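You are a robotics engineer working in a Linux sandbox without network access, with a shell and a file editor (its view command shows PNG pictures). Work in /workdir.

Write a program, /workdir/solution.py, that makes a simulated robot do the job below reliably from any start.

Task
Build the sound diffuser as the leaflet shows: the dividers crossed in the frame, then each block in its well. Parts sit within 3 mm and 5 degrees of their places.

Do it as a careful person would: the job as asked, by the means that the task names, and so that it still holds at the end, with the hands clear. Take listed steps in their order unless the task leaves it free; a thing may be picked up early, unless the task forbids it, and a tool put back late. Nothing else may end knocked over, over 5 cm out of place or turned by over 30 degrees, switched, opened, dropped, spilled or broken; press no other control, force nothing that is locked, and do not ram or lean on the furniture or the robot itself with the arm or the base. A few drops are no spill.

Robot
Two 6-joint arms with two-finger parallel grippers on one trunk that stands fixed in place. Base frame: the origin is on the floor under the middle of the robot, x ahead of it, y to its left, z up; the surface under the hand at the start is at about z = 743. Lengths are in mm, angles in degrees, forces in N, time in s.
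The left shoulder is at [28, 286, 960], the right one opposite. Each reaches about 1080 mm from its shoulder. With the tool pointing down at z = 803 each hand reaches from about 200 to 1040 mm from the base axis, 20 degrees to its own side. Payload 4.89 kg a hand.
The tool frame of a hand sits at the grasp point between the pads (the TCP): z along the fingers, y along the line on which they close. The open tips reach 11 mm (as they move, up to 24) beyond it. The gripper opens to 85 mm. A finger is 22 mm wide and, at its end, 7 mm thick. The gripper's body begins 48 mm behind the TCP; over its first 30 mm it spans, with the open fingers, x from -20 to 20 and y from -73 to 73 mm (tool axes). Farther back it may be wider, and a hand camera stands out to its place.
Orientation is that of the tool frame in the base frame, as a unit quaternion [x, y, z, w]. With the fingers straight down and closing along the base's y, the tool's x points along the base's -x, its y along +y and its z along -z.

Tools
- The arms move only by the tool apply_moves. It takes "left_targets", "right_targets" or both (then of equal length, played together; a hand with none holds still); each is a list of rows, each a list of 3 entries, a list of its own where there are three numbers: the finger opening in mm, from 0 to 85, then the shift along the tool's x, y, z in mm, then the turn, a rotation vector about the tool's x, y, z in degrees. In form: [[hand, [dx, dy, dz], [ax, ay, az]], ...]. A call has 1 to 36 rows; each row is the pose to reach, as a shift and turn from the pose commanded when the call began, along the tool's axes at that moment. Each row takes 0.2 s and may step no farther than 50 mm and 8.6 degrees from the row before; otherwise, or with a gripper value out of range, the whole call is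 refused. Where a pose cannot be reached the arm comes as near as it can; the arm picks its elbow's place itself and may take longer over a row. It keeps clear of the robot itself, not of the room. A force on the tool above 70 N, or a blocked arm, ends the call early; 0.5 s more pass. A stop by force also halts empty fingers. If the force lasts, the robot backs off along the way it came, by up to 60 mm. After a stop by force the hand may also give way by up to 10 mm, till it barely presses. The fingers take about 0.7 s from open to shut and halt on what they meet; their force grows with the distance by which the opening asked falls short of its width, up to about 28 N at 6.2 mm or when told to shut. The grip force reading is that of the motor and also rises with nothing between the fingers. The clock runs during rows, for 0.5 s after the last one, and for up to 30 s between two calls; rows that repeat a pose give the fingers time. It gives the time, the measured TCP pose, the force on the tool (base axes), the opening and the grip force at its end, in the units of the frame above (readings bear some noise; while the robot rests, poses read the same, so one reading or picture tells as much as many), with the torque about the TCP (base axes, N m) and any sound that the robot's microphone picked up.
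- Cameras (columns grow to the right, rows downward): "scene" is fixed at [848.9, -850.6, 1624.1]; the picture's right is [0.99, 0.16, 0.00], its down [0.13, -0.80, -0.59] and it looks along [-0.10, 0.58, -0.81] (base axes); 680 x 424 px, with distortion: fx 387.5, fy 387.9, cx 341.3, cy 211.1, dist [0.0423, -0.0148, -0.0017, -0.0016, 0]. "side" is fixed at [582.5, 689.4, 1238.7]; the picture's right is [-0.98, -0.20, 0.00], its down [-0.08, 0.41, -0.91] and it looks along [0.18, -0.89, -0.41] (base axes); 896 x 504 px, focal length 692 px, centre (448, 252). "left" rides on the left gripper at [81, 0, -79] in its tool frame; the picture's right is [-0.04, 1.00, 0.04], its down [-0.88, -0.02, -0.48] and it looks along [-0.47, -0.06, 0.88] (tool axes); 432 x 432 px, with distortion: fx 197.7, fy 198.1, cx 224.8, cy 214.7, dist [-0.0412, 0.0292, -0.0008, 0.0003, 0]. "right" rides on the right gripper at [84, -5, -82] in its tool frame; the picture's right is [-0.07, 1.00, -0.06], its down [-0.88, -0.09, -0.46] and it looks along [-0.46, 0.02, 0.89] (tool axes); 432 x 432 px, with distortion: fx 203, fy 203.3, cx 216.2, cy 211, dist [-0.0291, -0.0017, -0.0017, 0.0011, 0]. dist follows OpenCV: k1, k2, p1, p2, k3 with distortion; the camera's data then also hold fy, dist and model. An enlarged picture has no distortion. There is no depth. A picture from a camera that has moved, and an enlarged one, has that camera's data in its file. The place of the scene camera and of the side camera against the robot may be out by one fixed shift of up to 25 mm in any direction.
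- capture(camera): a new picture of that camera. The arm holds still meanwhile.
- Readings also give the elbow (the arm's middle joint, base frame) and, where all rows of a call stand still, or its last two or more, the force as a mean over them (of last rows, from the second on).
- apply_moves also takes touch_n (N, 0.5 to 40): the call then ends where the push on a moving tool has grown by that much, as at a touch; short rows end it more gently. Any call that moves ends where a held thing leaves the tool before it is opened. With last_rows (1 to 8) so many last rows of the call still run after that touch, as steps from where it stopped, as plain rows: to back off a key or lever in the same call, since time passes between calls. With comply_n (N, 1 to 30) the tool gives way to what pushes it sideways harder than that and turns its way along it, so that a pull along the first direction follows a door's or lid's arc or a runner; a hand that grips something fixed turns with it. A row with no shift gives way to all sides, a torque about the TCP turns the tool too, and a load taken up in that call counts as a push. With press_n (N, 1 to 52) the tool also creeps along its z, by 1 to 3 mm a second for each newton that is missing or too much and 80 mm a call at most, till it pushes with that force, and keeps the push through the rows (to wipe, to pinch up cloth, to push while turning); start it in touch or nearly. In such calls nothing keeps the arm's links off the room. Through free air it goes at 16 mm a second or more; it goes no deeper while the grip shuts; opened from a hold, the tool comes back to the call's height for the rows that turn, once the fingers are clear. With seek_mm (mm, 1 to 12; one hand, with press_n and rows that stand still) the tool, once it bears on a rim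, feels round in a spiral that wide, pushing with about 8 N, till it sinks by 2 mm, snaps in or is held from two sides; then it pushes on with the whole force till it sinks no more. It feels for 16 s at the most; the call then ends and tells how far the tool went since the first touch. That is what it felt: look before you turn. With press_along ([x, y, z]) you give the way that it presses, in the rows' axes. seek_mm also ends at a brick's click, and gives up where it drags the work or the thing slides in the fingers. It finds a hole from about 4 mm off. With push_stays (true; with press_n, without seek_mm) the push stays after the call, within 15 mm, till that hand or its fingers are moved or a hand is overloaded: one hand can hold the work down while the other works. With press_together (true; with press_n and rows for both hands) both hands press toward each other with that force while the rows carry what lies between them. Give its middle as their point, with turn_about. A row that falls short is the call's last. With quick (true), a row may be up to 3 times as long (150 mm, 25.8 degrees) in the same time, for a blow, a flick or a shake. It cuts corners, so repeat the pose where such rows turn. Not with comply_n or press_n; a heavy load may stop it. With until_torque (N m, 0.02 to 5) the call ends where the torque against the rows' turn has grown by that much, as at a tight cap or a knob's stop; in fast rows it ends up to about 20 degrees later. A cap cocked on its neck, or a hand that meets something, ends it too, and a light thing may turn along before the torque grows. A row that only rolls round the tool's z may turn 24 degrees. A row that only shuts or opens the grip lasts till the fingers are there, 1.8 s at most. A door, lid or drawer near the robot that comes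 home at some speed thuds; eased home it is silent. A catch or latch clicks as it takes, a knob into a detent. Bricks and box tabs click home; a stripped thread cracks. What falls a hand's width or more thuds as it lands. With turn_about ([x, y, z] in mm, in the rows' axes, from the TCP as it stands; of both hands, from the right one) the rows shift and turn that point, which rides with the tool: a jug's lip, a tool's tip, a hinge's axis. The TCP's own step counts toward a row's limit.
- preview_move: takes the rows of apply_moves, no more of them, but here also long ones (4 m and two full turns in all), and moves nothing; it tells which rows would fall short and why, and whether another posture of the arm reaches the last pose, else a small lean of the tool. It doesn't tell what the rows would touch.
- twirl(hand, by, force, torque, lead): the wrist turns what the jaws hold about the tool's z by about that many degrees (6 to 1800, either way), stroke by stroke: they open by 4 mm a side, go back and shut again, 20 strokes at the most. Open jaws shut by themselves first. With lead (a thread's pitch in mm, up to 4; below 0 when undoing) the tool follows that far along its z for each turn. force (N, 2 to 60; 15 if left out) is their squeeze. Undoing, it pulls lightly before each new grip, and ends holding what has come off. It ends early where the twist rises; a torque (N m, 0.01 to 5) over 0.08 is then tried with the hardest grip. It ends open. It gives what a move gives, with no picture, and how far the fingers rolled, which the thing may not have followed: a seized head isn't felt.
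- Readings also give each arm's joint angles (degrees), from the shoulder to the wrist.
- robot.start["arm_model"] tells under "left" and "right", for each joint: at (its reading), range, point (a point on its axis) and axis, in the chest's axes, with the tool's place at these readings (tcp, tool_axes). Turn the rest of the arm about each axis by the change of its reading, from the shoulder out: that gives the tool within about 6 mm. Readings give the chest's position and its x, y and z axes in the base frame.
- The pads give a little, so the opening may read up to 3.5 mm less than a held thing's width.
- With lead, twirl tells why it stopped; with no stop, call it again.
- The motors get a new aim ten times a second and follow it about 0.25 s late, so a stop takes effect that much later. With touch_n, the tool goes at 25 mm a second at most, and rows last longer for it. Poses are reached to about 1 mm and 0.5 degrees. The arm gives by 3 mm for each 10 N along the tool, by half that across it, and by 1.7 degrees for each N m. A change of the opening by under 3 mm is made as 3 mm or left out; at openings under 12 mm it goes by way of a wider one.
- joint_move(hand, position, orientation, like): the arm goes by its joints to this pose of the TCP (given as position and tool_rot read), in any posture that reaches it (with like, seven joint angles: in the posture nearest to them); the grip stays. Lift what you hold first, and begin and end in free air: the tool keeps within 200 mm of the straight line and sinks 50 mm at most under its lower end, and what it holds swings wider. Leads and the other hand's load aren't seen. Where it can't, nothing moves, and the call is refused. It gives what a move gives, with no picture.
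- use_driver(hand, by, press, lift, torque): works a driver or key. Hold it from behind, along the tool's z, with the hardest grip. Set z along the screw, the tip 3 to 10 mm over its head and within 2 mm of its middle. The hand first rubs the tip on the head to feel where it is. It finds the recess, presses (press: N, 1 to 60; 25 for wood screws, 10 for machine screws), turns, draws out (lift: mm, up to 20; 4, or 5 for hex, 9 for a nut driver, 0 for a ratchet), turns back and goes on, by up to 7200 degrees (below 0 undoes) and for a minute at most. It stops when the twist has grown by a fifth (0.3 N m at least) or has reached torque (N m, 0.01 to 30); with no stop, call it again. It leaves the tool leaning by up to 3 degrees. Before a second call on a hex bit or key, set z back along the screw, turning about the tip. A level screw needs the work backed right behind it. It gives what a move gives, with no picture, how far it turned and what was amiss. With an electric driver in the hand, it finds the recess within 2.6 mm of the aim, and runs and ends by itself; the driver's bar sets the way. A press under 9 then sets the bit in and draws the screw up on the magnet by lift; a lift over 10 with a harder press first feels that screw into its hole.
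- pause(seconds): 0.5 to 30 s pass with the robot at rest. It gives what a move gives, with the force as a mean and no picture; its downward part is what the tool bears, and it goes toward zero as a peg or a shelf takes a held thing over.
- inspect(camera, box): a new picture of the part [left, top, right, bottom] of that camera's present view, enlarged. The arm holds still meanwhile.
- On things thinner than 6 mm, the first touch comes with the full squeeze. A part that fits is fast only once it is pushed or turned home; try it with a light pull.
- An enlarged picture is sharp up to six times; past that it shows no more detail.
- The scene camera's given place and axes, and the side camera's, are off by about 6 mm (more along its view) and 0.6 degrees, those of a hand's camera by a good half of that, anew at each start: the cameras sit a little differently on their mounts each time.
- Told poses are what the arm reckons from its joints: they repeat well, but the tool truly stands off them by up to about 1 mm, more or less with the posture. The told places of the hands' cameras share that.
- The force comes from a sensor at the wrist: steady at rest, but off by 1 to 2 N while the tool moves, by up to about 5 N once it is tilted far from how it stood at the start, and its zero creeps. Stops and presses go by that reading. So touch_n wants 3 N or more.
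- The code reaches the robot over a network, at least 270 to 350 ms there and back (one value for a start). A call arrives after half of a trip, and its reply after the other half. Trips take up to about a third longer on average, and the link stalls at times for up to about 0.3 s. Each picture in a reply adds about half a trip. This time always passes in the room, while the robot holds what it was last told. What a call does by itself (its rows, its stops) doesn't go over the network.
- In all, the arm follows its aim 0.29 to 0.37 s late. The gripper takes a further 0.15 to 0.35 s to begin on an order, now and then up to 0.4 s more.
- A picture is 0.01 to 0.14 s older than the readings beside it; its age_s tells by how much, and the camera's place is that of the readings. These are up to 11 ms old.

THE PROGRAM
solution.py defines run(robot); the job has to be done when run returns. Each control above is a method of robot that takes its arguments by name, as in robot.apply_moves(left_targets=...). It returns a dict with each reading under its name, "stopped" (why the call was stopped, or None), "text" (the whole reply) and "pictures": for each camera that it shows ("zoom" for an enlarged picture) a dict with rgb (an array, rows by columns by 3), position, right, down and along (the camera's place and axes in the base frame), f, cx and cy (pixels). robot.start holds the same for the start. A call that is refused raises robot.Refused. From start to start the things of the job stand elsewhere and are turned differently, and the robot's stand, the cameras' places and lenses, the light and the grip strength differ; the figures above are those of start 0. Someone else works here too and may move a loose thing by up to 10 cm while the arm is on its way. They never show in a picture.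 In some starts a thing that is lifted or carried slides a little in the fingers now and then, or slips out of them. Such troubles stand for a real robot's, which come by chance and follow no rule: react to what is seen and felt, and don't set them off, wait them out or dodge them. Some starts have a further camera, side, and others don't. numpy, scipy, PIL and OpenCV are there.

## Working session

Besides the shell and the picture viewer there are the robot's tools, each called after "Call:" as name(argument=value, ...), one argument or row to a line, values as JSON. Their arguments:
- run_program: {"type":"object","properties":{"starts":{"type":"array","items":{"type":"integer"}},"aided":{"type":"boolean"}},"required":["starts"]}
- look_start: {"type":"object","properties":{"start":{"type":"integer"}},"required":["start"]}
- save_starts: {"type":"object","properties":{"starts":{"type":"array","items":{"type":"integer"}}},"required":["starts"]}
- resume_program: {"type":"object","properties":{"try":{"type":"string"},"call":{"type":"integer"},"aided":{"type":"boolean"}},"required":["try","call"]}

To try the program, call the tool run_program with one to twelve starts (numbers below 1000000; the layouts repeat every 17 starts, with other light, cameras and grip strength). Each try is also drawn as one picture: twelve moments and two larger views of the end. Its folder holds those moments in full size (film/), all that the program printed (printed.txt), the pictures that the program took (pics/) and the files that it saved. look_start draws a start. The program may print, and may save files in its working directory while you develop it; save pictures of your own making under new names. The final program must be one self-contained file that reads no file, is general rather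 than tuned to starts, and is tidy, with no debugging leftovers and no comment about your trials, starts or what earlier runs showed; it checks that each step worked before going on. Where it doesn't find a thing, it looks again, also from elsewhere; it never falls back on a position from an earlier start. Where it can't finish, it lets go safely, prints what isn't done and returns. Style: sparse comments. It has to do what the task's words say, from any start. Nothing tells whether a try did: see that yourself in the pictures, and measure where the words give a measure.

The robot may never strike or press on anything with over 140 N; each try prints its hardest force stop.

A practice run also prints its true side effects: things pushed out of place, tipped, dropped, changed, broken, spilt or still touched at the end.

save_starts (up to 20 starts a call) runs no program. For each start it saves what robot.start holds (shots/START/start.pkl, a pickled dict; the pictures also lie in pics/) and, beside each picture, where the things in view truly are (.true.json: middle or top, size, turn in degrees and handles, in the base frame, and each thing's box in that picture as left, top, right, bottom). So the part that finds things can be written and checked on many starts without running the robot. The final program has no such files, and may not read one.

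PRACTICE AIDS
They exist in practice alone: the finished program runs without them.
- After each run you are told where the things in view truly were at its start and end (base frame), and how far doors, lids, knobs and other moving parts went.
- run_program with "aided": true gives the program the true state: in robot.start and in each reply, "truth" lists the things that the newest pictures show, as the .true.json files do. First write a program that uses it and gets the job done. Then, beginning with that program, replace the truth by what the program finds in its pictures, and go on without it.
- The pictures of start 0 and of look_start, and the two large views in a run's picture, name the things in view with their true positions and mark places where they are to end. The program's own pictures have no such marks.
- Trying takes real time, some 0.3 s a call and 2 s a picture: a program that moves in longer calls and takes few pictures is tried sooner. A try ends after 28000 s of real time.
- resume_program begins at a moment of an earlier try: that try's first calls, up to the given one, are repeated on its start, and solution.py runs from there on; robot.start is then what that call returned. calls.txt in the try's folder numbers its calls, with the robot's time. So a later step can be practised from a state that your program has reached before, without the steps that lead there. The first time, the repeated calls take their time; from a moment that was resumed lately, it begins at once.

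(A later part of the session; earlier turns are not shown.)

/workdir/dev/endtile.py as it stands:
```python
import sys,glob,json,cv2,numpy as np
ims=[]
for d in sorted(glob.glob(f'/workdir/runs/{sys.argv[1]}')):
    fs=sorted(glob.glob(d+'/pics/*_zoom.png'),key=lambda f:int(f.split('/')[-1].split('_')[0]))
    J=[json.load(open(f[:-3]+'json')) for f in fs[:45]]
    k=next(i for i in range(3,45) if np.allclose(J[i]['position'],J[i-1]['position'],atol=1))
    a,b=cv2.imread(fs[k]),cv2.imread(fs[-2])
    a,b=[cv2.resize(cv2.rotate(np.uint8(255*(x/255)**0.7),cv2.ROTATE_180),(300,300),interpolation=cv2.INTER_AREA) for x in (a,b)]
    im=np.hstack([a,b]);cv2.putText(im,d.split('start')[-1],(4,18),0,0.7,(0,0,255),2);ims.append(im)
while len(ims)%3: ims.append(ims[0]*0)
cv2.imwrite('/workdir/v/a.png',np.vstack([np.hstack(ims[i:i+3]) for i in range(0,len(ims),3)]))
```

Call:
run_program(
  starts=[148,149,150,151,152,153,154,155,156,157,158,159],
)

```text
start 148: the program ran to its end; ended at 1136 s after 788 calls; force stops 0; side effects: none; picture: runs/023_start148/film.png
truly, at the start (base frame, mm): upper divider middle [793.0, 312.0, 767.0], turned -98.0 degrees; upper divider middle [901.0, 296.0, 767.0], turned 82.0 degrees; upper divider middle [973.0, 286.0, 767.0], turned 82.0 degrees; lower divider middle [829.0, 307.0, 767.0], turned 82.0 degrees; lower divider middle [937.0, 291.0, 767.0], turned -98.0 degrees; lower divider middle [867.0, 312.0, 767.0], turned 82.0 degrees; short block middle [675.0, 250.0, 770.0], turned 161.0 degrees; short block middle [888.0, -457.0, 770.0], turned 148.0 degrees; short block middle [751.0, -339.0, 770.0], turned 97.0 degrees; short block middle [585.0, -415.0, 770.0], turned 123.0 degrees; medium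 block middle [863.0, -123.0, 783.0], turned -4.0 degrees; medium block middle [872.0, -288.0, 783.0], turned 149.0 degrees; medium block middle [643.0, -46.0, 783.0], turned -33.0 degrees; medium block middle [720.0, -449.0, 783.0], turned -4.0 degrees; tall block middle [617.0, -285.0, 795.0], turned 105.0 degrees; tall block middle [698.0, -205.0, 795.0], turned 168.0 degrees
truly, at the end (base frame, mm): 
the right arm was stopped on its way: stopped in row 9 (right hand): the held thing left the tool; the commanded pose is now the measured one; trying again
the short block slipped from the fingers; trying again
the left arm was stopped on its way: stopped in row 5 (left hand): the held thing left the tool; the commanded pose is now the measured one; trying again
the tall block slipped from the fingers; trying again

start 149: the program ran to its end; ended at 1012 s after 706 calls; force stops 0; side effects: none; picture: runs/023_start149/film.png
truly, at the start (base frame, mm): upper divider middle [768.0, 462.0, 752.0], turned -99.0 degrees; upper divider middle [806.0, 425.0, 752.0], turned -94.0 degrees; upper divider middle [864.0, 437.0, 752.0], turned -97.0 degrees; lower divider middle [891.0, 427.0, 752.0], turned -97.0 degrees; lower divider middle [943.0, 427.0, 752.0], turned -97.0 degrees; lower divider middle [983.0, 423.0, 752.0], turned -97.0 degrees; short block middle [878.0, -41.0, 756.0], turned 46.0 degrees; short block middle [791.0, -209.0, 756.0], turned 152.0 degrees; short block middle [595.0, 129.0, 756.0], turned -136.0 degrees; short block middle [1064.0, -115.0, 756.0], turned -90.0 degrees; medium block middle [581.0, -224.0, 769.0], turned 162.0 degrees; medium block middle [781.0, -81.0, 769.0], turned -52.0 degrees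; medium block middle [955.0, 0.0, 769.0], turned 56.0 degrees; medium block middle [944.0, -231.0, 769.0], turned 142.0 degrees; tall block middle [699.0, -47.0, 782.0], turned 168.0 degrees; tall block middle [564.0, -23.0, 782.0], turned -28.0 degrees
truly, at the end (base frame, mm): upper divider middle [853.0, 218.0, 755.0], turned 173.0 degrees; upper divider middle [840.0, 116.0, 755.0], turned 173.0 degrees; upper divider middle [847.0, 167.0, 755.0], turned 173.0 degrees; lower divider middle [847.0, 167.0, 755.0], turned -97.0 degrees; lower divider middle [898.0, 161.0, 755.0], turned -97.0 degrees; lower divider middle [796.0, 173.0, 755.0], turned -97.0 degrees; short block middle [863.0, 87.0, 766.0], turned 83.0 degrees; short block middle [768.0, 150.0, 766.0], turned 173.0 degrees; short block middle [926.0, 183.0, 766.0], turned -97.0 degrees; short block middle [830.0, 246.0, 766.0], turned -97.0 degrees; medium block middle [819.0, 144.0, 779.0], turned 173.0 degrees; medium block middle [881.0, 240.0, 779.0], turned -7.0 degrees; medium block middle [914.0, 82.0, 779.0], turned 83.0 degrees; medium block middle [774.0, 202.0, 779.0], turned 83.0 degrees; tall block middle [932.0, 234.0, 792.0], turned 173.0 degrees; tall block middle [870.0, 138.0, 792.0], turned -7.0 degrees
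there is no room to grasp the lower divider; trying again

start 150: the program ran to its end; ended at 1026 s after 718 calls; force stops 0; side effects: none; picture: runs/023_start150/film.png
truly, at the start (base frame, mm): upper divider middle [688.0, 322.0, 753.0], turned -84.0 degrees; upper divider middle [740.0, 338.0, 753.0], turned -86.0 degrees; upper divider middle [765.0, 334.0, 753.0], turned -86.0 degrees; lower divider middle [800.0, 352.0, 753.0], turned -87.0 degrees; lower divider middle [839.0, 329.0, 753.0], turned -85.0 degrees; lower divider middle [888.0, 349.0, 753.0], turned -86.0 degrees; short block middle [778.0, -187.0, 757.0], turned 173.0 degrees; short block middle [615.0, 81.0, 757.0], turned -65.0 degrees; short block middle [890.0, -195.0, 757.0], turned 75.0 degrees; short block middle [871.0, -75.0, 757.0], turned 66.0 degrees; medium block middle [1069.0, -369.0, 769.0], turned 29.0 degrees; medium block middle [966.0, 10.0, 769.0], turned 69.0 degrees; medium block middle [744.0, -91.0, 769.0], turned 133.0 degrees; medium block middle [850.0, -333.0, 769.0], turned -160.0 degrees; tall block middle [708.0, -332.0, 782.0], turned -35.0 degrees; tall block middle [880.0, -430.0, 782.0], turned -166.0 degrees
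truly, at the end (base frame, mm): upper divider middle [806.0, 120.0, 756.0], turned -176.0 degrees; upper divider middle [813.0, 25.0, 756.0], turned -176.0 degrees; upper divider middle [809.0, 73.0, 756.0], turned 4.0 degrees; lower divider middle [762.0, 69.0, 756.0], turned -86.0 degrees; lower divider middle [857.0, 76.0, 756.0], turned -86.0 degrees; lower divider middle [810.0, 72.0, 756.0], turned -86.0 degrees; short block middle [839.0, 3.0, 766.0], turned -176.0 degrees; short block middle [880.0, 102.0, 766.0], turned -86.0 degrees; short block middle [780.0, 142.0, 766.0], turned 94.0 degrees; short block middle [739.0, 43.0, 766.0], turned 94.0 degrees; medium block middle [736.0, 91.0, 778.0], turned 94.0 degrees; medium block middle [887.0, 6.0, 778.0], turned 94.0 degrees; medium block middle [829.0, 146.0, 778.0], turned -176.0 degrees; medium block middle [787.0, 46.0, 778.0], turned -176.0 degrees; tall block middle [835.0, 50.0, 791.0], turned -86.0 degrees; tall block middle [743.0, -5.0, 791.0], turned -176.0 degrees
the lower divider slipped from the fingers; trying again

start 151: the program ran to its end; ended at 1034 s after 700 calls; force stops 0; side effects: none; picture: runs/023_start151/film.png
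truly, at the start (base frame, mm): upper divider middle [772.0, 322.0, 751.0], turned 92.0 degrees; upper divider middle [926.0, 327.0, 751.0], turned -88.0 degrees; upper divider middle [811.0, 324.0, 751.0], turned -88.0 degrees; lower divider middle [849.0, 325.0, 751.0], turned -88.0 degrees; lower divider middle [888.0, 326.0, 751.0], turned -88.0 degrees; lower divider middle [734.0, 321.0, 751.0], turned 92.0 degrees; short block middle [735.0, -96.0, 755.0], turned 56.0 degrees; short block middle [717.0, -237.0, 755.0], turned -37.0 degrees; short block middle [853.0, -330.0, 755.0], turned -18.0 degrees; short block middle [1033.0, -275.0, 755.0], turned -157.0 degrees; medium block middle [905.0, -109.0, 768.0], turned 56.0 degrees; medium block middle [593.0, -403.0, 768.0], turned 8.0 degrees; medium block middle [1011.0, -380.0, 768.0], turned 24.0 degrees; medium block middle [714.0, -343.0, 768.0], turned 7.0 degrees; tall block middle [609.0, -250.0, 781.0], turned -165.0 degrees; tall block middle [679.0, 42.0, 781.0], turned -144.0 degrees
truly, at the end (base frame, mm): upper divider middle [835.0, 5.0, 754.0], turned 2.0 degrees; upper divider middle [832.0, 104.0, 754.0], turned -178.0 degrees; upper divider middle [834.0, 54.0, 754.0], turned -178.0 degrees; lower divider middle [784.0, 52.0, 754.0], turned -88.0 degrees; lower divider middle [834.0, 54.0, 754.0], turned -88.0 degrees; lower divider middle [883.0, 56.0, 754.0], turned 92.0 degrees; short block middle [861.0, -19.0, 765.0], turned 2.0 degrees; short block middle [907.0, 82.0, 765.0], turned 2.0 degrees; short block middle [760.0, 27.0, 765.0], turned 2.0 degrees; short block middle [807.0, 128.0, 765.0], turned -178.0 degrees; medium block middle [758.0, 77.0, 777.0], turned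 -178.0 degrees; medium block middle [810.0, 29.0, 777.0], turned 2.0 degrees; medium block middle [911.0, -18.0, 777.0], turned 2.0 degrees; medium block middle [856.0, 130.0, 777.0], turned 2.0 degrees; tall block middle [859.0, 30.0, 790.0], turned -88.0 degrees; tall block middle [906.0, 131.0, 790.0], turned -88.0 degrees
the fingers did not close on the medium block; trying again

start 152: the program ran to its end; ended at 997 s after 699 calls; force stops 0; side effects: none; picture: runs/023_start152/film.png
truly, at the start (base frame, mm): upper divider middle [788.0, 257.0, 759.0], turned -103.0 degrees; upper divider middle [815.0, 259.0, 759.0], turned -103.0 degrees; upper divider middle [841.0, 238.0, 759.0], turned -105.0 degrees; lower divider middle [887.0, 226.0, 759.0], turned -102.0 degrees; lower divider middle [946.0, 221.0, 759.0], turned -103.0 degrees; lower divider middle [985.0, 212.0, 759.0], turned -103.0 degrees; short block middle [607.0, -6.0, 763.0], turned -47.0 degrees; short block middle [722.0, -311.0, 763.0], turned 81.0 degrees; short block middle [604.0, -395.0, 763.0], turned -75.0 degrees; short block middle [642.0, -500.0, 763.0], turned 83.0 degrees; medium block middle [730.0, -428.0, 777.0], turned -129.0 degrees; medium block middle [719.0, -172.0, 777.0], turned -125.0 degrees; medium block middle [557.0, -303.0, 777.0], turned 163.0 degrees; medium block middle [673.0, 66.0, 777.0], turned 28.0 degrees; tall block middle [940.0, -161.0, 790.0], turned -67.0 degrees; tall block middle [814.0, -215.0, 790.0], turned -148.0 degrees
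truly, at the end (base frame, mm): upper divider middle [820.0, -27.0, 762.0], turned -13.0 degrees; upper divider middle [832.0, 24.0, 762.0], turned 167.0 degrees; upper divider middle [808.0, -78.0, 762.0], turned 167.0 degrees; lower divider middle [820.0, -27.0, 762.0], turned -103.0 degrees; lower divider middle [769.0, -15.0, 762.0], turned -103.0 degrees; lower divider middle [871.0, -39.0, 762.0], turned -103.0 degrees; short block middle [827.0, -109.0, 773.0], turned -103.0 degrees; short block middle [813.0, 56.0, 773.0], turned 77.0 degrees; short block middle [738.0, -35.0, 773.0], turned -13.0 degrees; short block middle [902.0, -19.0, 773.0], turned 77.0 degrees; medium block middle [750.0, 15.0, 786.0], turned -13.0 degrees; medium block middle [863.0, 43.0, 786.0], turned -103.0 degrees; medium block middle [789.0, -46.0, 786.0], turned 167.0 degrees; medium block middle [878.0, -121.0, 786.0], turned -13.0 degrees; tall block middle [914.0, 32.0, 800.0], turned -103.0 degrees; tall block middle [839.0, -58.0, 800.0], turned 167.0 degrees

start 153: the program ran to its end; ended at 1067 s after 767 calls; force stops 0; side effects: none; picture: runs/023_start153/film.png
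truly, at the start (base frame, mm): upper divider middle [841.0, 109.0, 765.0], turned -105.0 degrees; upper divider middle [997.0, 68.0, 765.0], turned 75.0 degrees; upper divider middle [958.0, 78.0, 765.0], turned -105.0 degrees; lower divider middle [919.0, 89.0, 765.0], turned -105.0 degrees; lower divider middle [880.0, 99.0, 765.0], turned 75.0 degrees; lower divider middle [1036.0, 58.0, 765.0], turned -105.0 degrees; short block middle [729.0, -502.0, 769.0], turned 31.0 degrees; short block middle [675.0, -154.0, 769.0], turned 152.0 degrees; short block middle [599.0, -218.0, 769.0], turned 130.0 degrees; short block middle [944.0, -588.0, 769.0], turned 171.0 degrees; medium block middle [639.0, -619.0, 783.0], turned 64.0 degrees; medium block middle [957.0, -349.0, 783.0], turned -20.0 degrees; medium block middle [710.0, -409.0, 783.0], turned -68.0 degrees; medium block middle [826.0, -641.0, 783.0], turned 176.0 degrees; tall block middle [569.0, -310.0, 796.0], turned -65.0 degrees; tall block middle [666.0, -467.0, 796.0], turned -115.0 degrees
truly, at the end (base frame, mm): upper divider middle [865.0, -176.0, 768.0], turned 165.0 degrees; upper divider middle [877.0, -125.0, 768.0], turned 165.0 degrees; upper divider middle [851.0, -226.0, 768.0], turned 165.0 degrees; lower divider middle [864.0, -176.0, 768.0], turned -105.0 degrees; lower divider middle [915.0, -189.0, 768.0], turned 75.0 degrees; lower divider middle [814.0, -163.0, 768.0], turned -105.0 degrees; short block middle [859.0, -94.0, 779.0], turned 75.0 degrees; short block middle [869.0, -258.0, 779.0], turned 165.0 degrees; short block middle [782.0, -181.0, 779.0], turned 165.0 degrees; short block middle [946.0, -171.0, 779.0], turned 165.0 degrees; medium block middle [795.0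, -131.0, 792.0], turned 165.0 degrees; medium block middle [909.0, -107.0, 792.0], turned -105.0 degrees; medium block middle [920.0, -272.0, 792.0], turned -105.0 degrees; medium block middle [832.0, -195.0, 792.0], turned -105.0 degrees; tall block middle [846.0, -144.0, 806.0], turned -105.0 degrees; tall block middle [883.0, -208.0, 806.0], turned -105.0 degrees
the medium block slipped from the fingers; trying again
the tall block slipped from the fingers; trying again

start 154: the program ran to its end; ended at 965 s after 700 calls; force stops 0; side effects: none; picture: runs/023_start154/film.png
truly, at the start (base frame, mm): upper divider middle [736.0, 327.0, 756.0], turned -91.0 degrees; upper divider middle [786.0, 319.0, 756.0], turned -93.0 degrees; upper divider middle [824.0, 309.0, 756.0], turned -93.0 degrees; lower divider middle [862.0, 315.0, 756.0], turned -93.0 degrees; lower divider middle [900.0, 314.0, 756.0], turned -93.0 degrees; lower divider middle [921.0, 307.0, 756.0], turned -93.0 degrees; short block middle [853.0, -177.0, 760.0], turned -27.0 degrees; short block middle [873.0, -105.0, 760.0], turned 161.0 degrees; short block middle [807.0, -334.0, 760.0], turned -53.0 degrees; short block middle [668.0, -114.0, 760.0], turned -5.0 degrees; medium block middle [741.0, -423.0, 772.0], turned -28.0 degrees; medium block middle [932.0, -328.0, 772.0], turned 44.0 degrees; medium block middle [646.0, -360.0, 772.0], turned 36.0 degrees; medium block middle [749.0, -199.0, 772.0], turned 116.0 degrees; tall block middle [580.0, -97.0, 784.0], turned 43.0 degrees; tall block middle [1087.0, -343.0, 784.0], turned -26.0 degrees
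truly, at the end (base frame, mm): upper divider middle [827.0, 95.0, 759.0], turned 177.0 degrees; upper divider middle [823.0, -2.0, 759.0], turned 177.0 degrees; upper divider middle [826.0, 47.0, 759.0], turned 177.0 degrees; lower divider middle [874.0, 44.0, 759.0], turned -93.0 degrees; lower divider middle [825.0, 47.0, 759.0], turned -93.0 degrees; lower divider middle [777.0, 49.0, 759.0], turned -93.0 degrees; short block middle [846.0, -27.0, 769.0], turned -3.0 degrees; short block middle [751.0, 27.0, 769.0], turned 177.0 degrees; short block middle [805.0, 121.0, 769.0], turned -3.0 degrees; short block middle [899.0, 68.0, 769.0], turned -3.0 degrees; medium block middle [800.0, 24.0, 781.0], turned -3.0 degrees; medium block middle [853.0, 119.0, 781.0], turned -3.0 degrees; medium block middle [753.0, 75.0, 781.0], turned 87.0 degrees; medium block middle [895.0, -29.0, 781.0], turned 87.0 degrees; tall block middle [848.0, 22.0, 793.0], turned 87.0 degrees; tall block middle [802.0, 72.0, 793.0], turned -3.0 degrees
the tall block slipped from the fingers; trying again

start 155: the program ran to its end; ended at 1014 s after 689 calls; force stops 0; side effects: none; picture: runs/023_start155/film.png
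truly, at the start (base frame, mm): upper divider middle [801.0, 157.0, 760.0], turned -105.0 degrees; upper divider middle [920.0, 143.0, 760.0], turned 75.0 degrees; upper divider middle [843.0, 158.0, 760.0], turned 75.0 degrees; lower divider middle [881.0, 148.0, 760.0], turned -105.0 degrees; lower divider middle [958.0, 128.0, 760.0], turned -105.0 degrees; lower divider middle [996.0, 118.0, 760.0], turned -105.0 degrees; short block middle [567.0, -162.0, 764.0], turned -148.0 degrees; short block middle [605.0, -508.0, 764.0], turned 46.0 degrees; short block middle [668.0, -421.0, 764.0], turned -69.0 degrees; short block middle [1014.0, -480.0, 764.0], turned 62.0 degrees; medium block middle [563.0, -370.0, 777.0], turned -23.0 degrees; medium block middle [830.0, -454.0, 777.0], turned -40.0 degrees; medium block middle [844.0, -608.0, 777.0], turned -180.0 degrees; medium block middle [693.0, -63.0, 777.0], turned -46.0 degrees; tall block middle [841.0, -277.0, 790.0], turned -7.0 degrees; tall block middle [546.0, -254.0, 790.0], turned -105.0 degrees
truly, at the end (base frame, mm): upper divider middle [827.0, -117.0, 763.0], turned -15.0 degrees; upper divider middle [814.0, -167.0, 763.0], turned 165.0 degrees; upper divider middle [840.0, -68.0, 763.0], turned -15.0 degrees; lower divider middle [777.0, -104.0, 763.0], turned -105.0 degrees; lower divider middle [827.0, -117.0, 763.0], turned -105.0 degrees; lower divider middle [877.0, -130.0, 763.0], turned 75.0 degrees; short block middle [821.0, -37.0, 774.0], turned -104.0 degrees; short block middle [908.0, -112.0, 774.0], turned 75.0 degrees; short block middle [832.0, -198.0, 774.0], turned -105.0 degrees; short block middle [747.0, -122.0, 774.0], turned -15.0 degrees; medium block middle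 [760.0, -73.0, 787.0], turned 76.0 degrees; medium block middle [795.0, -136.0, 787.0], turned -14.0 degrees; medium block middle [882.0, -211.0, 787.0], turned 165.0 degrees; medium block middle [871.0, -49.0, 787.0], turned -105.0 degrees; tall block middle [845.0, -148.0, 800.0], turned -15.0 degrees; tall block middle [809.0, -86.0, 800.0], turned -104.0 degrees
the short block is not where it was; trying again

start 156: the program ran to its end; ended at 1002 s after 678 calls; force stops 0; side effects: none; picture: runs/023_start156/film.png
truly, at the start (base frame, mm): upper divider middle [755.0, 51.0, 760.0], turned -104.0 degrees; upper divider middle [782.0, 55.0, 760.0], turned -104.0 degrees; upper divider middle [822.0, 44.0, 760.0], turned -104.0 degrees; lower divider middle [857.0, 17.0, 760.0], turned -104.0 degrees; lower divider middle [902.0, 31.0, 760.0], turned -104.0 degrees; lower divider middle [941.0, 14.0, 760.0], turned -104.0 degrees; short block middle [454.0, -347.0, 765.0], turned 28.0 degrees; short block middle [779.0, -453.0, 765.0], turned -1.0 degrees; short block middle [592.0, -385.0, 765.0], turned -146.0 degrees; short block middle [574.0, -506.0, 765.0], turned -79.0 degrees; medium block middle [876.0, -699.0, 778.0], turned 93.0 degrees; medium block middle [908.0, -408.0, 778.0], turned -135.0 degrees; medium block middle [767.0, -683.0, 778.0], turned 113.0 degrees; medium block middle [679.0, -401.0, 778.0], turned 162.0 degrees; tall block middle [945.0, -623.0, 792.0], turned 18.0 degrees; tall block middle [558.0, -176.0, 792.0], turned 144.0 degrees
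truly, at the end (base frame, mm): upper divider middle [757.0, -272.0, 764.0], turned 166.0 degrees; upper divider middle [769.0, -221.0, 764.0], turned 166.0 degrees; upper divider middle [783.0, -170.0, 764.0], turned 165.0 degrees; lower divider middle [821.0, -234.0, 764.0], turned -104.0 degrees; lower divider middle [770.0, -221.0, 764.0], turned -104.0 degrees; lower divider middle [719.0, -208.0, 764.0], turned -104.0 degrees; short block middle [686.0, -227.0, 774.0], turned 76.0 degrees; short block middle [853.0, -215.0, 774.0], turned -15.0 degrees; short block middle [775.0, -304.0, 774.0], turned -104.0 degrees; short block middle [763.0, -137.0, 774.0], turned -105.0 degrees; medium block middle [699.0, -176.0, 788.0], turned 165.0 degrees; medium block middle [814.0, -151.0, 788.0], turned -104.0 degrees; medium block middle [737.0, -241.0, 788.0], turned 166.0 degrees; medium block middle [827.0, -318.0, 788.0], turned 166.0 degrees; tall block middle [750.0, -188.0, 801.0], turned 76.0 degrees; tall block middle [865.0, -163.0, 801.0], turned 76.0 degrees

start 157: the program ran to its end; ended at 1106 s after 739 calls; force stops 0; side effects: none; picture: runs/023_start157/film.png
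truly, at the start (base frame, mm): upper divider middle [752.0, 256.0, 766.0], turned -97.0 degrees; upper divider middle [787.0, 252.0, 766.0], turned -97.0 degrees; upper divider middle [893.0, 239.0, 766.0], turned -97.0 degrees; lower divider middle [858.0, 243.0, 766.0], turned -97.0 degrees; lower divider middle [823.0, 248.0, 766.0], turned -97.0 degrees; lower divider middle [942.0, 229.0, 766.0], turned -98.0 degrees; short block middle [695.0, -349.0, 770.0], turned 74.0 degrees; short block middle [528.0, -350.0, 770.0], turned -19.0 degrees; short block middle [826.0, -239.0, 770.0], turned -142.0 degrees; short block middle [842.0, -394.0, 770.0], turned 17.0 degrees; medium block middle [509.0, -264.0, 782.0], turned 49.0 degrees; medium block middle [567.0, -222.0, 782.0], turned -8.0 degrees; medium block middle [959.0, -312.0, 782.0], turned -35.0 degrees; medium block middle [656.0, -215.0, 782.0], turned 11.0 degrees; tall block middle [916.0, -481.0, 793.0], turned -82.0 degrees; tall block middle [744.0, -278.0, 793.0], turned 172.0 degrees
truly, at the end (base frame, mm): upper divider middle [801.0, -22.0, 769.0], turned -7.0 degrees; upper divider middle [795.0, -67.0, 769.0], turned 173.0 degrees; upper divider middle [807.0, 23.0, 769.0], turned 173.0 degrees; lower divider middle [801.0, -22.0, 769.0], turned -97.0 degrees; lower divider middle [847.0, -28.0, 769.0], turned -97.0 degrees; lower divider middle [756.0, -16.0, 769.0], turned -97.0 degrees; short block middle [731.0, -36.0, 778.0], turned 173.0 degrees; short block middle [872.0, -9.0, 778.0], turned -7.0 degrees; short block middle [816.0, -93.0, 778.0], turned 173.0 degrees; short block middle [788.0, 49.0, 778.0], turned -7.0 degrees; medium block middle [736.0, 9.0, 790.0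], turned 172.0 degrees; medium block middle [833.0, 43.0, 790.0], turned -7.0 degrees; medium block middle [776.0, -42.0, 790.0], turned -7.0 degrees; medium block middle [861.0, -99.0, 790.0], turned -7.0 degrees; tall block middle [725.0, -81.0, 802.0], turned -97.0 degrees; tall block middle [821.0, -48.0, 802.0], turned 173.0 degrees
the tall block slipped from the fingers; trying again

start 158: the program ran to its end; ended at 1270 s after 821 calls; force stops 0; side effects: none; picture: runs/023_start158/film.png
truly, at the start (base frame, mm): upper divider middle [618.0, 451.0, 767.0], turned -80.0 degrees; upper divider middle [672.0, 471.0, 767.0], turned -78.0 degrees; upper divider middle [711.0, 473.0, 767.0], turned -78.0 degrees; lower divider middle [750.0, 476.0, 767.0], turned -78.0 degrees; lower divider middle [786.0, 490.0, 767.0], turned -78.0 degrees; lower divider middle [835.0, 499.0, 767.0], turned -78.0 degrees; short block middle [983.0, -161.0, 771.0], turned 80.0 degrees; short block middle [931.0, 66.0, 771.0], turned 140.0 degrees; short block middle [782.0, -234.0, 771.0], turned -105.0 degrees; short block middle [873.0, -36.0, 771.0], turned 64.0 degrees; medium block middle [757.0, 18.0, 784.0], turned -164.0 degrees; medium block middle [875.0, -246.0, 784.0], turned 86.0 degrees; medium block middle [886.0, -112.0, 784.0], turned -165.0 degrees; medium block middle [532.0, 22.0, 784.0], turned 172.0 degrees; tall block middle [1052.0, 38.0, 796.0], turned -31.0 degrees; tall block middle [540.0, 162.0, 796.0], turned 62.0 degrees
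truly, at the end (base frame, mm): 
the left arm was stopped on its way: stopped in row 5 (left hand): the held thing left the tool; the commanded pose is now the measured one; trying again
the short block slipped from the fingers; trying again
the left arm was stopped on its way: stopped in row 9 (left hand): the held thing left the tool; the commanded pose is now the measured one; trying again
the medium block slipped from the fingers; trying again

start 159: the program ran to its end; ended at 1025 s after 714 calls; force stops 0; side effects: none; picture: runs/023_start159/film.png
truly, at the start (base frame, mm): upper divider middle [673.0, 286.0, 768.0], turned -77.0 degrees; upper divider middle [712.0, 295.0, 768.0], turned -77.0 degrees; upper divider middle [751.0, 303.0, 768.0], turned -77.0 degrees; lower divider middle [791.0, 312.0, 768.0], turned -77.0 degrees; lower divider middle [815.0, 320.0, 768.0], turned -80.0 degrees; lower divider middle [869.0, 330.0, 768.0], turned -77.0 degrees; short block middle [659.0, 35.0, 772.0], turned 15.0 degrees; short block middle [969.0, -354.0, 772.0], turned -10.0 degrees; short block middle [851.0, -165.0, 772.0], turned 8.0 degrees; short block middle [778.0, -172.0, 772.0], turned 8.0 degrees; medium block middle [839.0, -273.0, 786.0], turned 145.0 degrees; medium block middle [569.0, -174.0, 786.0], turned 158.0 degrees; medium block middle [791.0, -329.0, 786.0], turned -77.0 degrees; medium block middle [925.0, -267.0, 786.0], turned -75.0 degrees; tall block middle [992.0, -12.0, 799.0], turned -171.0 degrees; tall block middle [655.0, -48.0, 799.0], turned 155.0 degrees
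truly, at the end (base frame, mm): upper divider middle [813.0, 94.0, 771.0], turned -168.0 degrees; upper divider middle [836.0, -8.0, 771.0], turned -168.0 degrees; upper divider middle [825.0, 43.0, 771.0], turned 13.0 degrees; lower divider middle [824.0, 43.0, 771.0], turned -77.0 degrees; lower divider middle [774.0, 32.0, 771.0], turned -77.0 degrees; lower divider middle [875.0, 55.0, 771.0], turned -77.0 degrees; short block middle [895.0, 85.0, 782.0], turned 12.0 degrees; short block middle [755.0, 1.0, 782.0], turned 13.0 degrees; short block middle [782.0, 113.0, 782.0], turned 13.0 degrees; short block middle [867.0, -27.0, 782.0], turned 12.0 degrees; medium block middle [917.0, -16.0, 795.0], turned 102.0 degrees; medium block middle [832.0, 124.0, 795.0], turned -168.0 degrees; medium block middle [805.0, 13.0, 795.0], turned -78.0 degrees; medium block middle [743.0, 51.0, 795.0], turned 13.0 degrees; tall block middle [766.0, -50.0, 808.0], turned -167.0 degrees; tall block middle [884.0, 136.0, 808.0], turned -168.0 degrees
```

```bash
cd /workdir && python3 dev/endtile.py '023_*' && ls -la solution.py v/a.png && wc -l solution.py && ls -d */023_* 2>/dev/null | head -20
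```

```text
-rw-r--r-- 1 agent agent  107699 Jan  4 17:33 solution.py
-rw-r--r-- 1 agent agent 3301331 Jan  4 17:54 v/a.png
2125 solution.py
runs/023_start148
runs/023_start149
runs/023_start150
runs/023_start151
runs/023_start152
runs/023_start153
runs/023_start154
runs/023_start155
runs/023_start156
runs/023_start157
runs/023_start158
runs/023_start159
```

View /workdir/v/a.png

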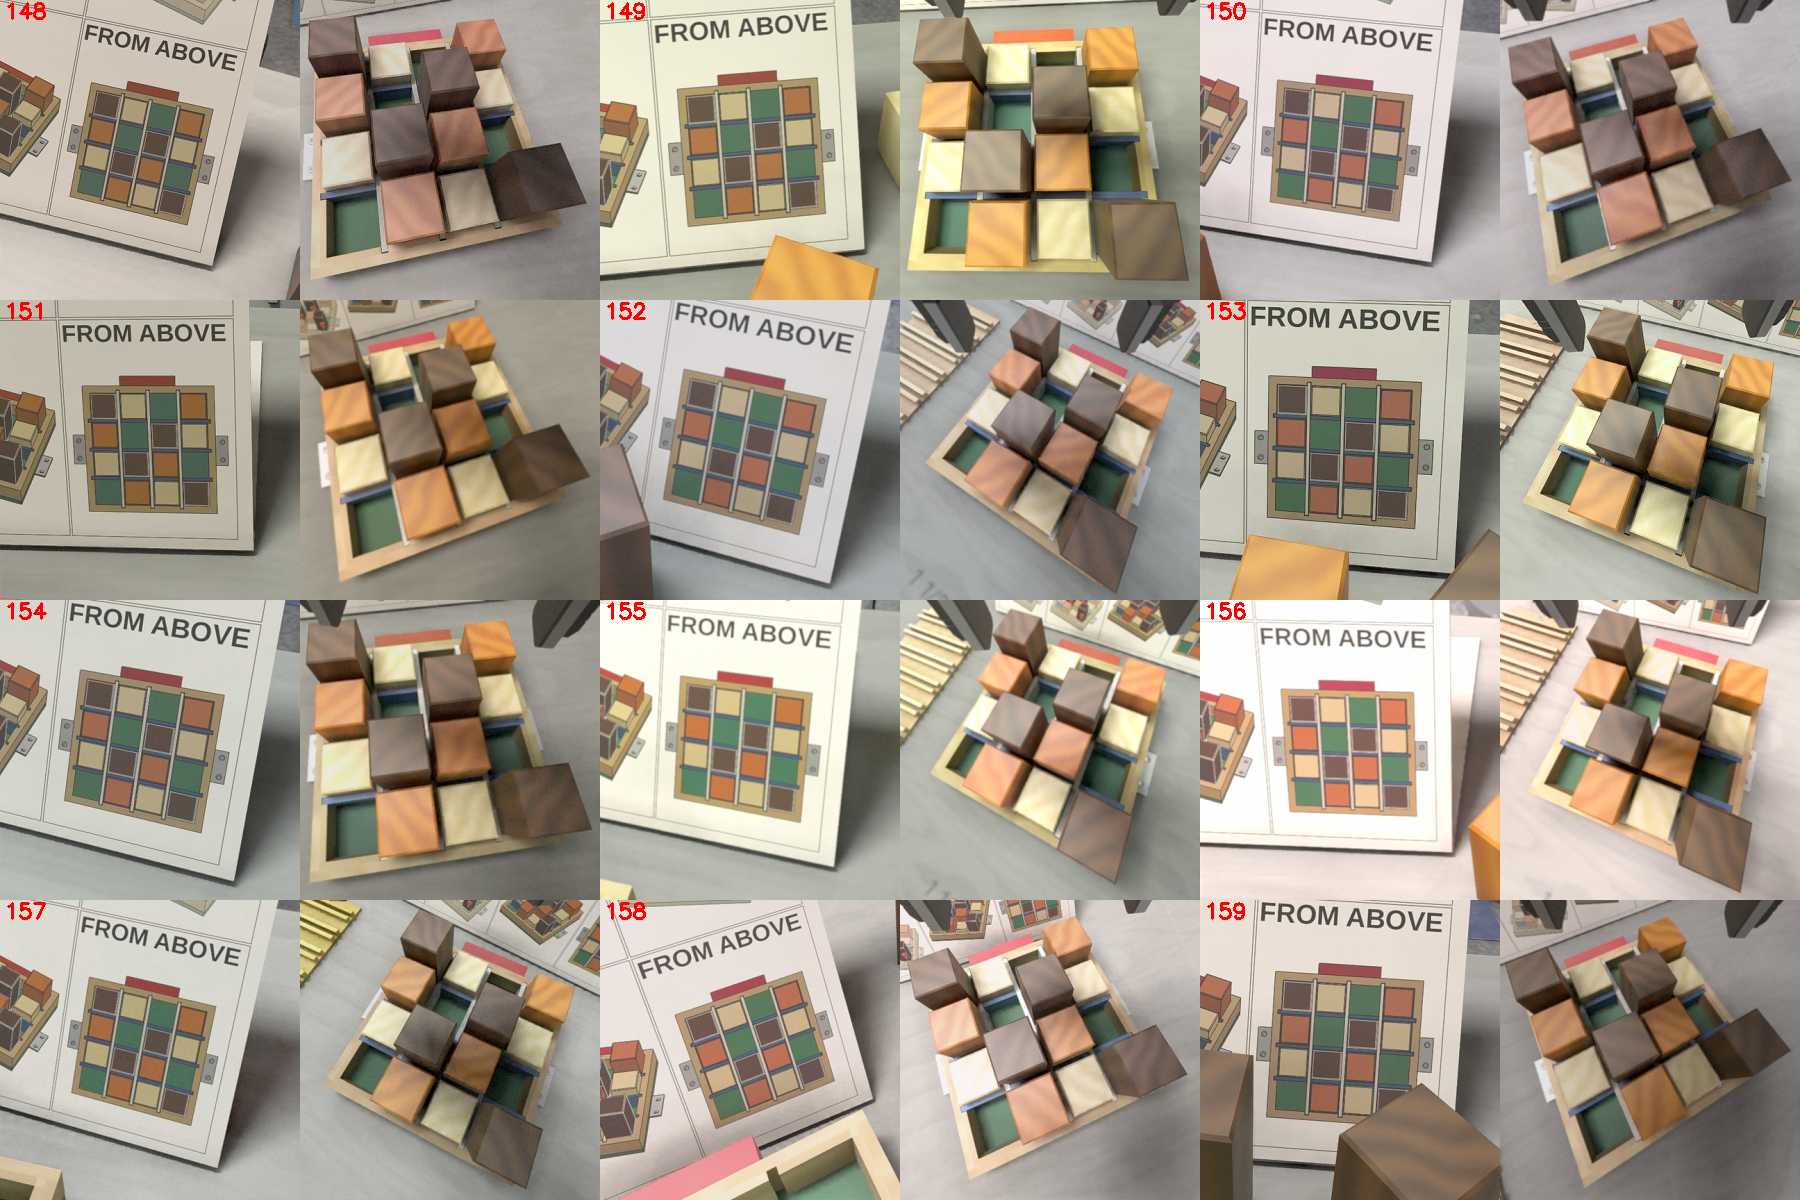

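```bash
cd /workdir && cat dev/endtile.py && ls runs/023_start148 runs/023_start148/film && tail -30 runs/023_start148/printed.txt && echo ---- && tail -30 runs/023_start158/printed.txt; ls dev
```

```text
import sys,glob,json,cv2,numpy as np
ims=[]
for d in sorted(glob.glob(f'/workdir/runs/{sys.argv[1]}')):
    fs=sorted(glob.glob(d+'/pics/*_zoom.png'),key=lambda f:int(f.split('/')[-1].split('_')[0]))
    J=[json.load(open(f[:-3]+'json')) for f in fs[:45]]
    k=next(i for i in range(3,45) if np.allclose(J[i]['position'],J[i-1]['position'],atol=1))
    a,b=cv2.imread(fs[k]),cv2.imread(fs[-2])
    a,b=[cv2.resize(cv2.rotate(np.uint8(255*(x/255)**0.7),cv2.ROTATE_180),(300,300),interpolation=cv2.INTER_AREA) for x in (a,b)]
    im=np.hstack([a,b]);cv2.putText(im,d.split('start')[-1],(4,18),0,0.7,(0,0,255),2);ims.append(im)
while len(ims)%3: ims.append(ims[0]*0)
cv2.imwrite('/workdir/v/a.png',np.vstack([np.hstack(ims[i:i+3]) for i in range(0,len(ims),3)]))
runs/023_start148:
calls.txt
film
film.png
pics
printed.txt
solution.py

runs/023_start148/film:
00_0s.png
01_41s.png
02_80s.png
03_135s.png
04_193s.png
05_274s.png
06_381s.png
07_528s.png
08_726s.png
09_853s.png
10_999s.png
11_1136s.png
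the right arm was stopped on its way: stopped in row 9 (right hand): the held thing left the tool; the commanded pose is now the measured one; trying again
the short block slipped from the fingers; trying again
the left arm was stopped on its way: stopped in row 5 (left hand): the held thing left the tool; the commanded pose is now the measured one; trying again
the tall block slipped from the fingers; trying again
----
the left arm was stopped on its way: stopped in row 5 (left hand): the held thing left the tool; the commanded pose is now the measured one; trying again
the short block slipped from the fingers; trying again
the left arm was stopped on its way: stopped in row 9 (left hand): the held thing left the tool; the commanded pose is now the measured one; trying again
the medium block slipped from the fingers; trying again
base0.py
col.py
drop.py
drop2.py
ed.py
endtile.py
fuzz.py
hook_plan.py
leaf0.py
meas.py
meas2.py
off.py
probe.py
ptile.py
solution_020.py
sum.sh
survey.py
t1.py
t10.py
t11.py
t12.py
t13.py
t14.py
t15.py
t16.py
t2.py
t20.py
t21.py
t22.py
t23.py
t24.py
t3.py
t30.py
t31.py
t32.py
t33.py
t34.py
t35.py
t36.py
t37.py
t38.py
t4.py
t5.py
t6.py
t7.py
t8.py
t9.py
t_find.py
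t_kin.py
t_plan.py
t_seek.py
wrap.py
```

View /workdir/runs/023_start148/film.png

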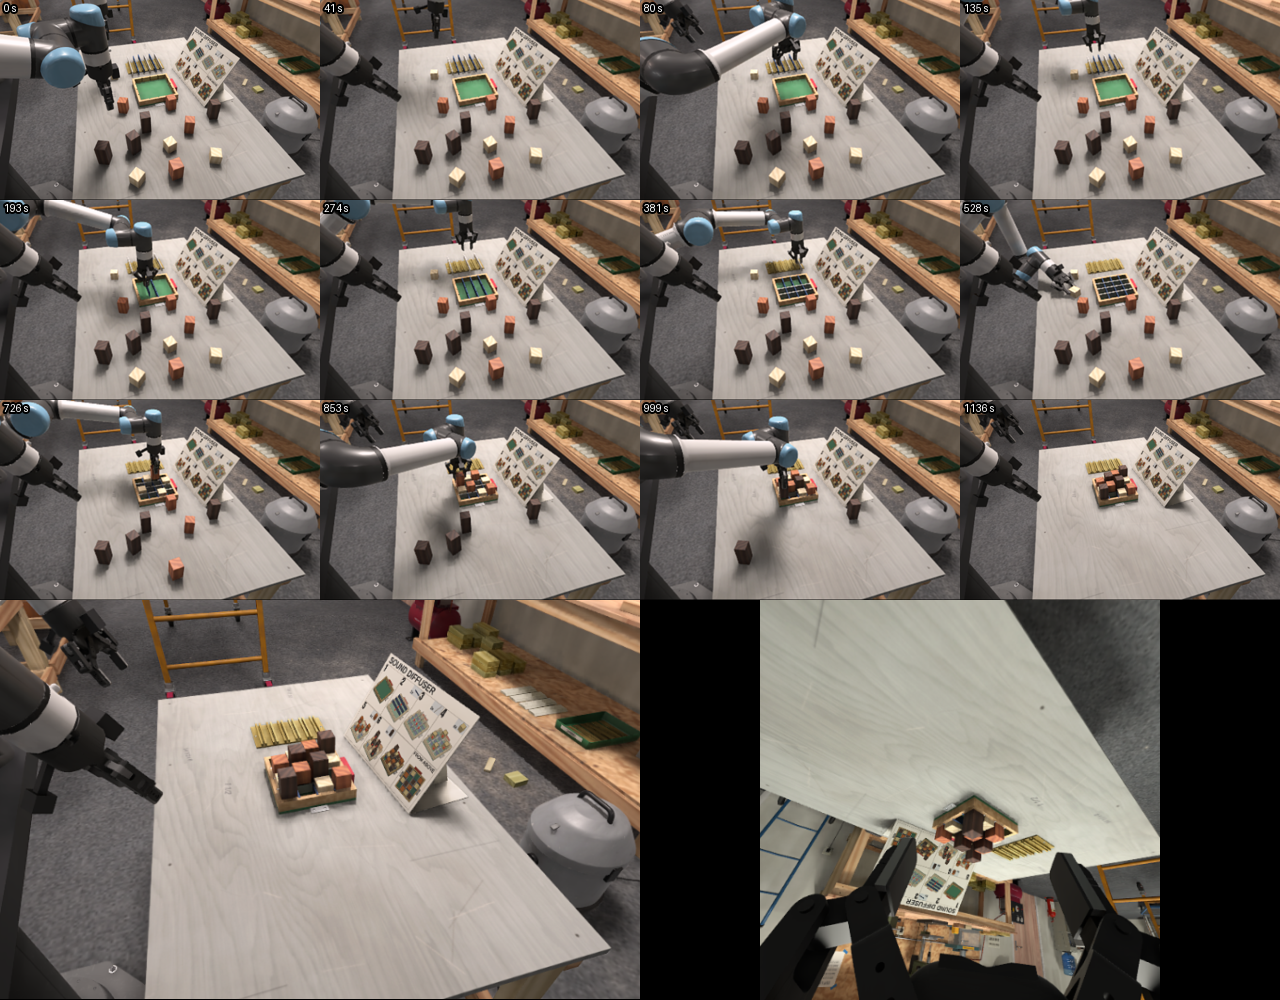

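View /workdir/runs/023_start158/film.png

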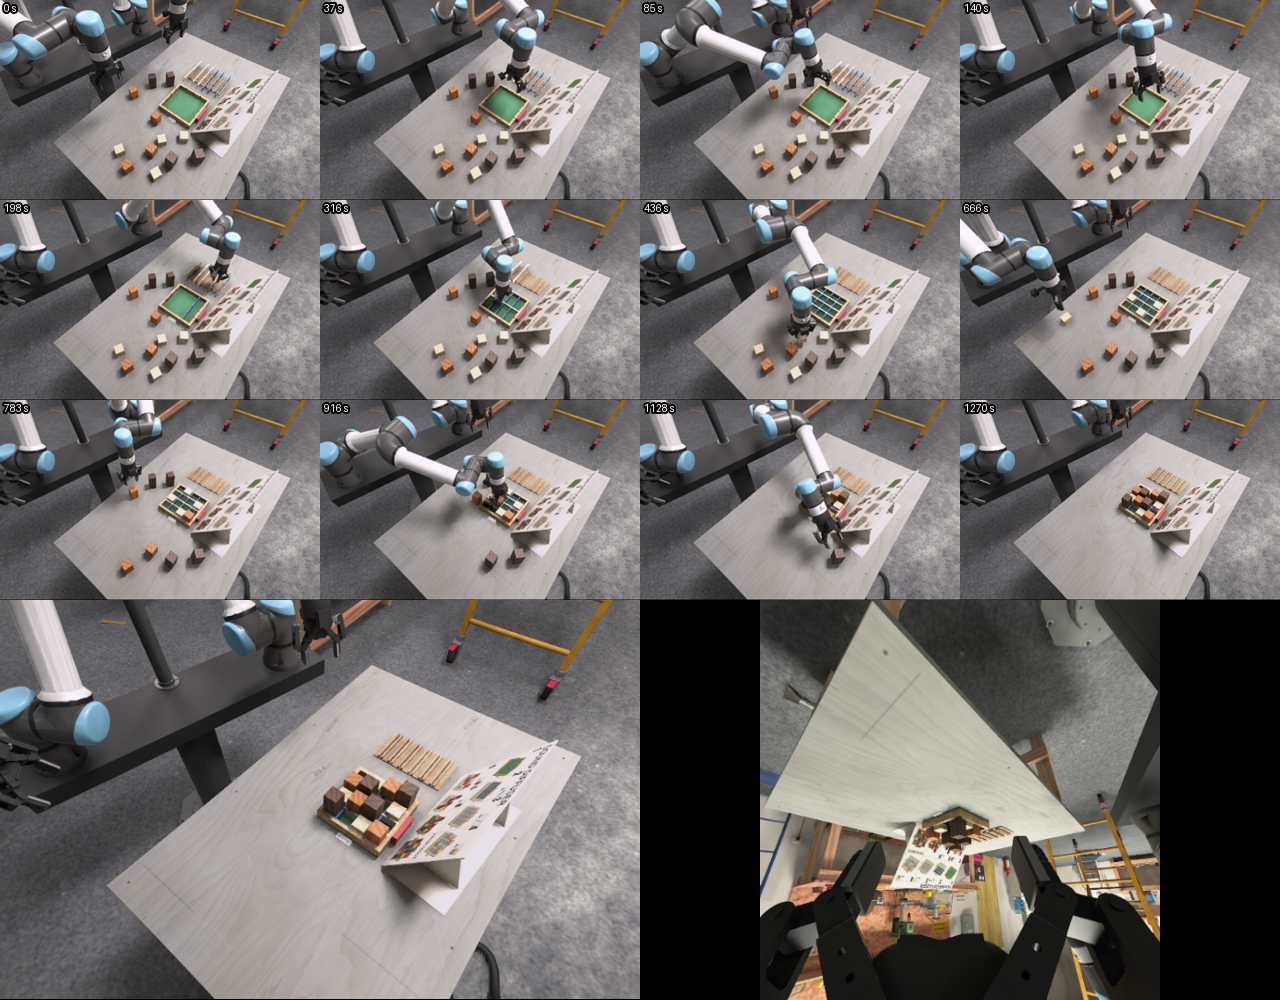

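```bash
cd /workdir && cmp solution.py runs/023_start148/solution.py && echo same; grep -nE "open\(|truth|pickle|imwrite|np\.save|import " solution.py | head -20
```

```text
same
5:from contextlib import suppress
6:from functools import cached_property, lru_cache
7:from itertools import groupby, islice, product
9:import cv2
10:import numpy as np
11:from scipy.ndimage import gaussian_filter1d, maximum_filter1d
12:from scipy.optimize import least_squares, linear_sum_assignment
13:from scipy.spatial.transform import Rotation
```

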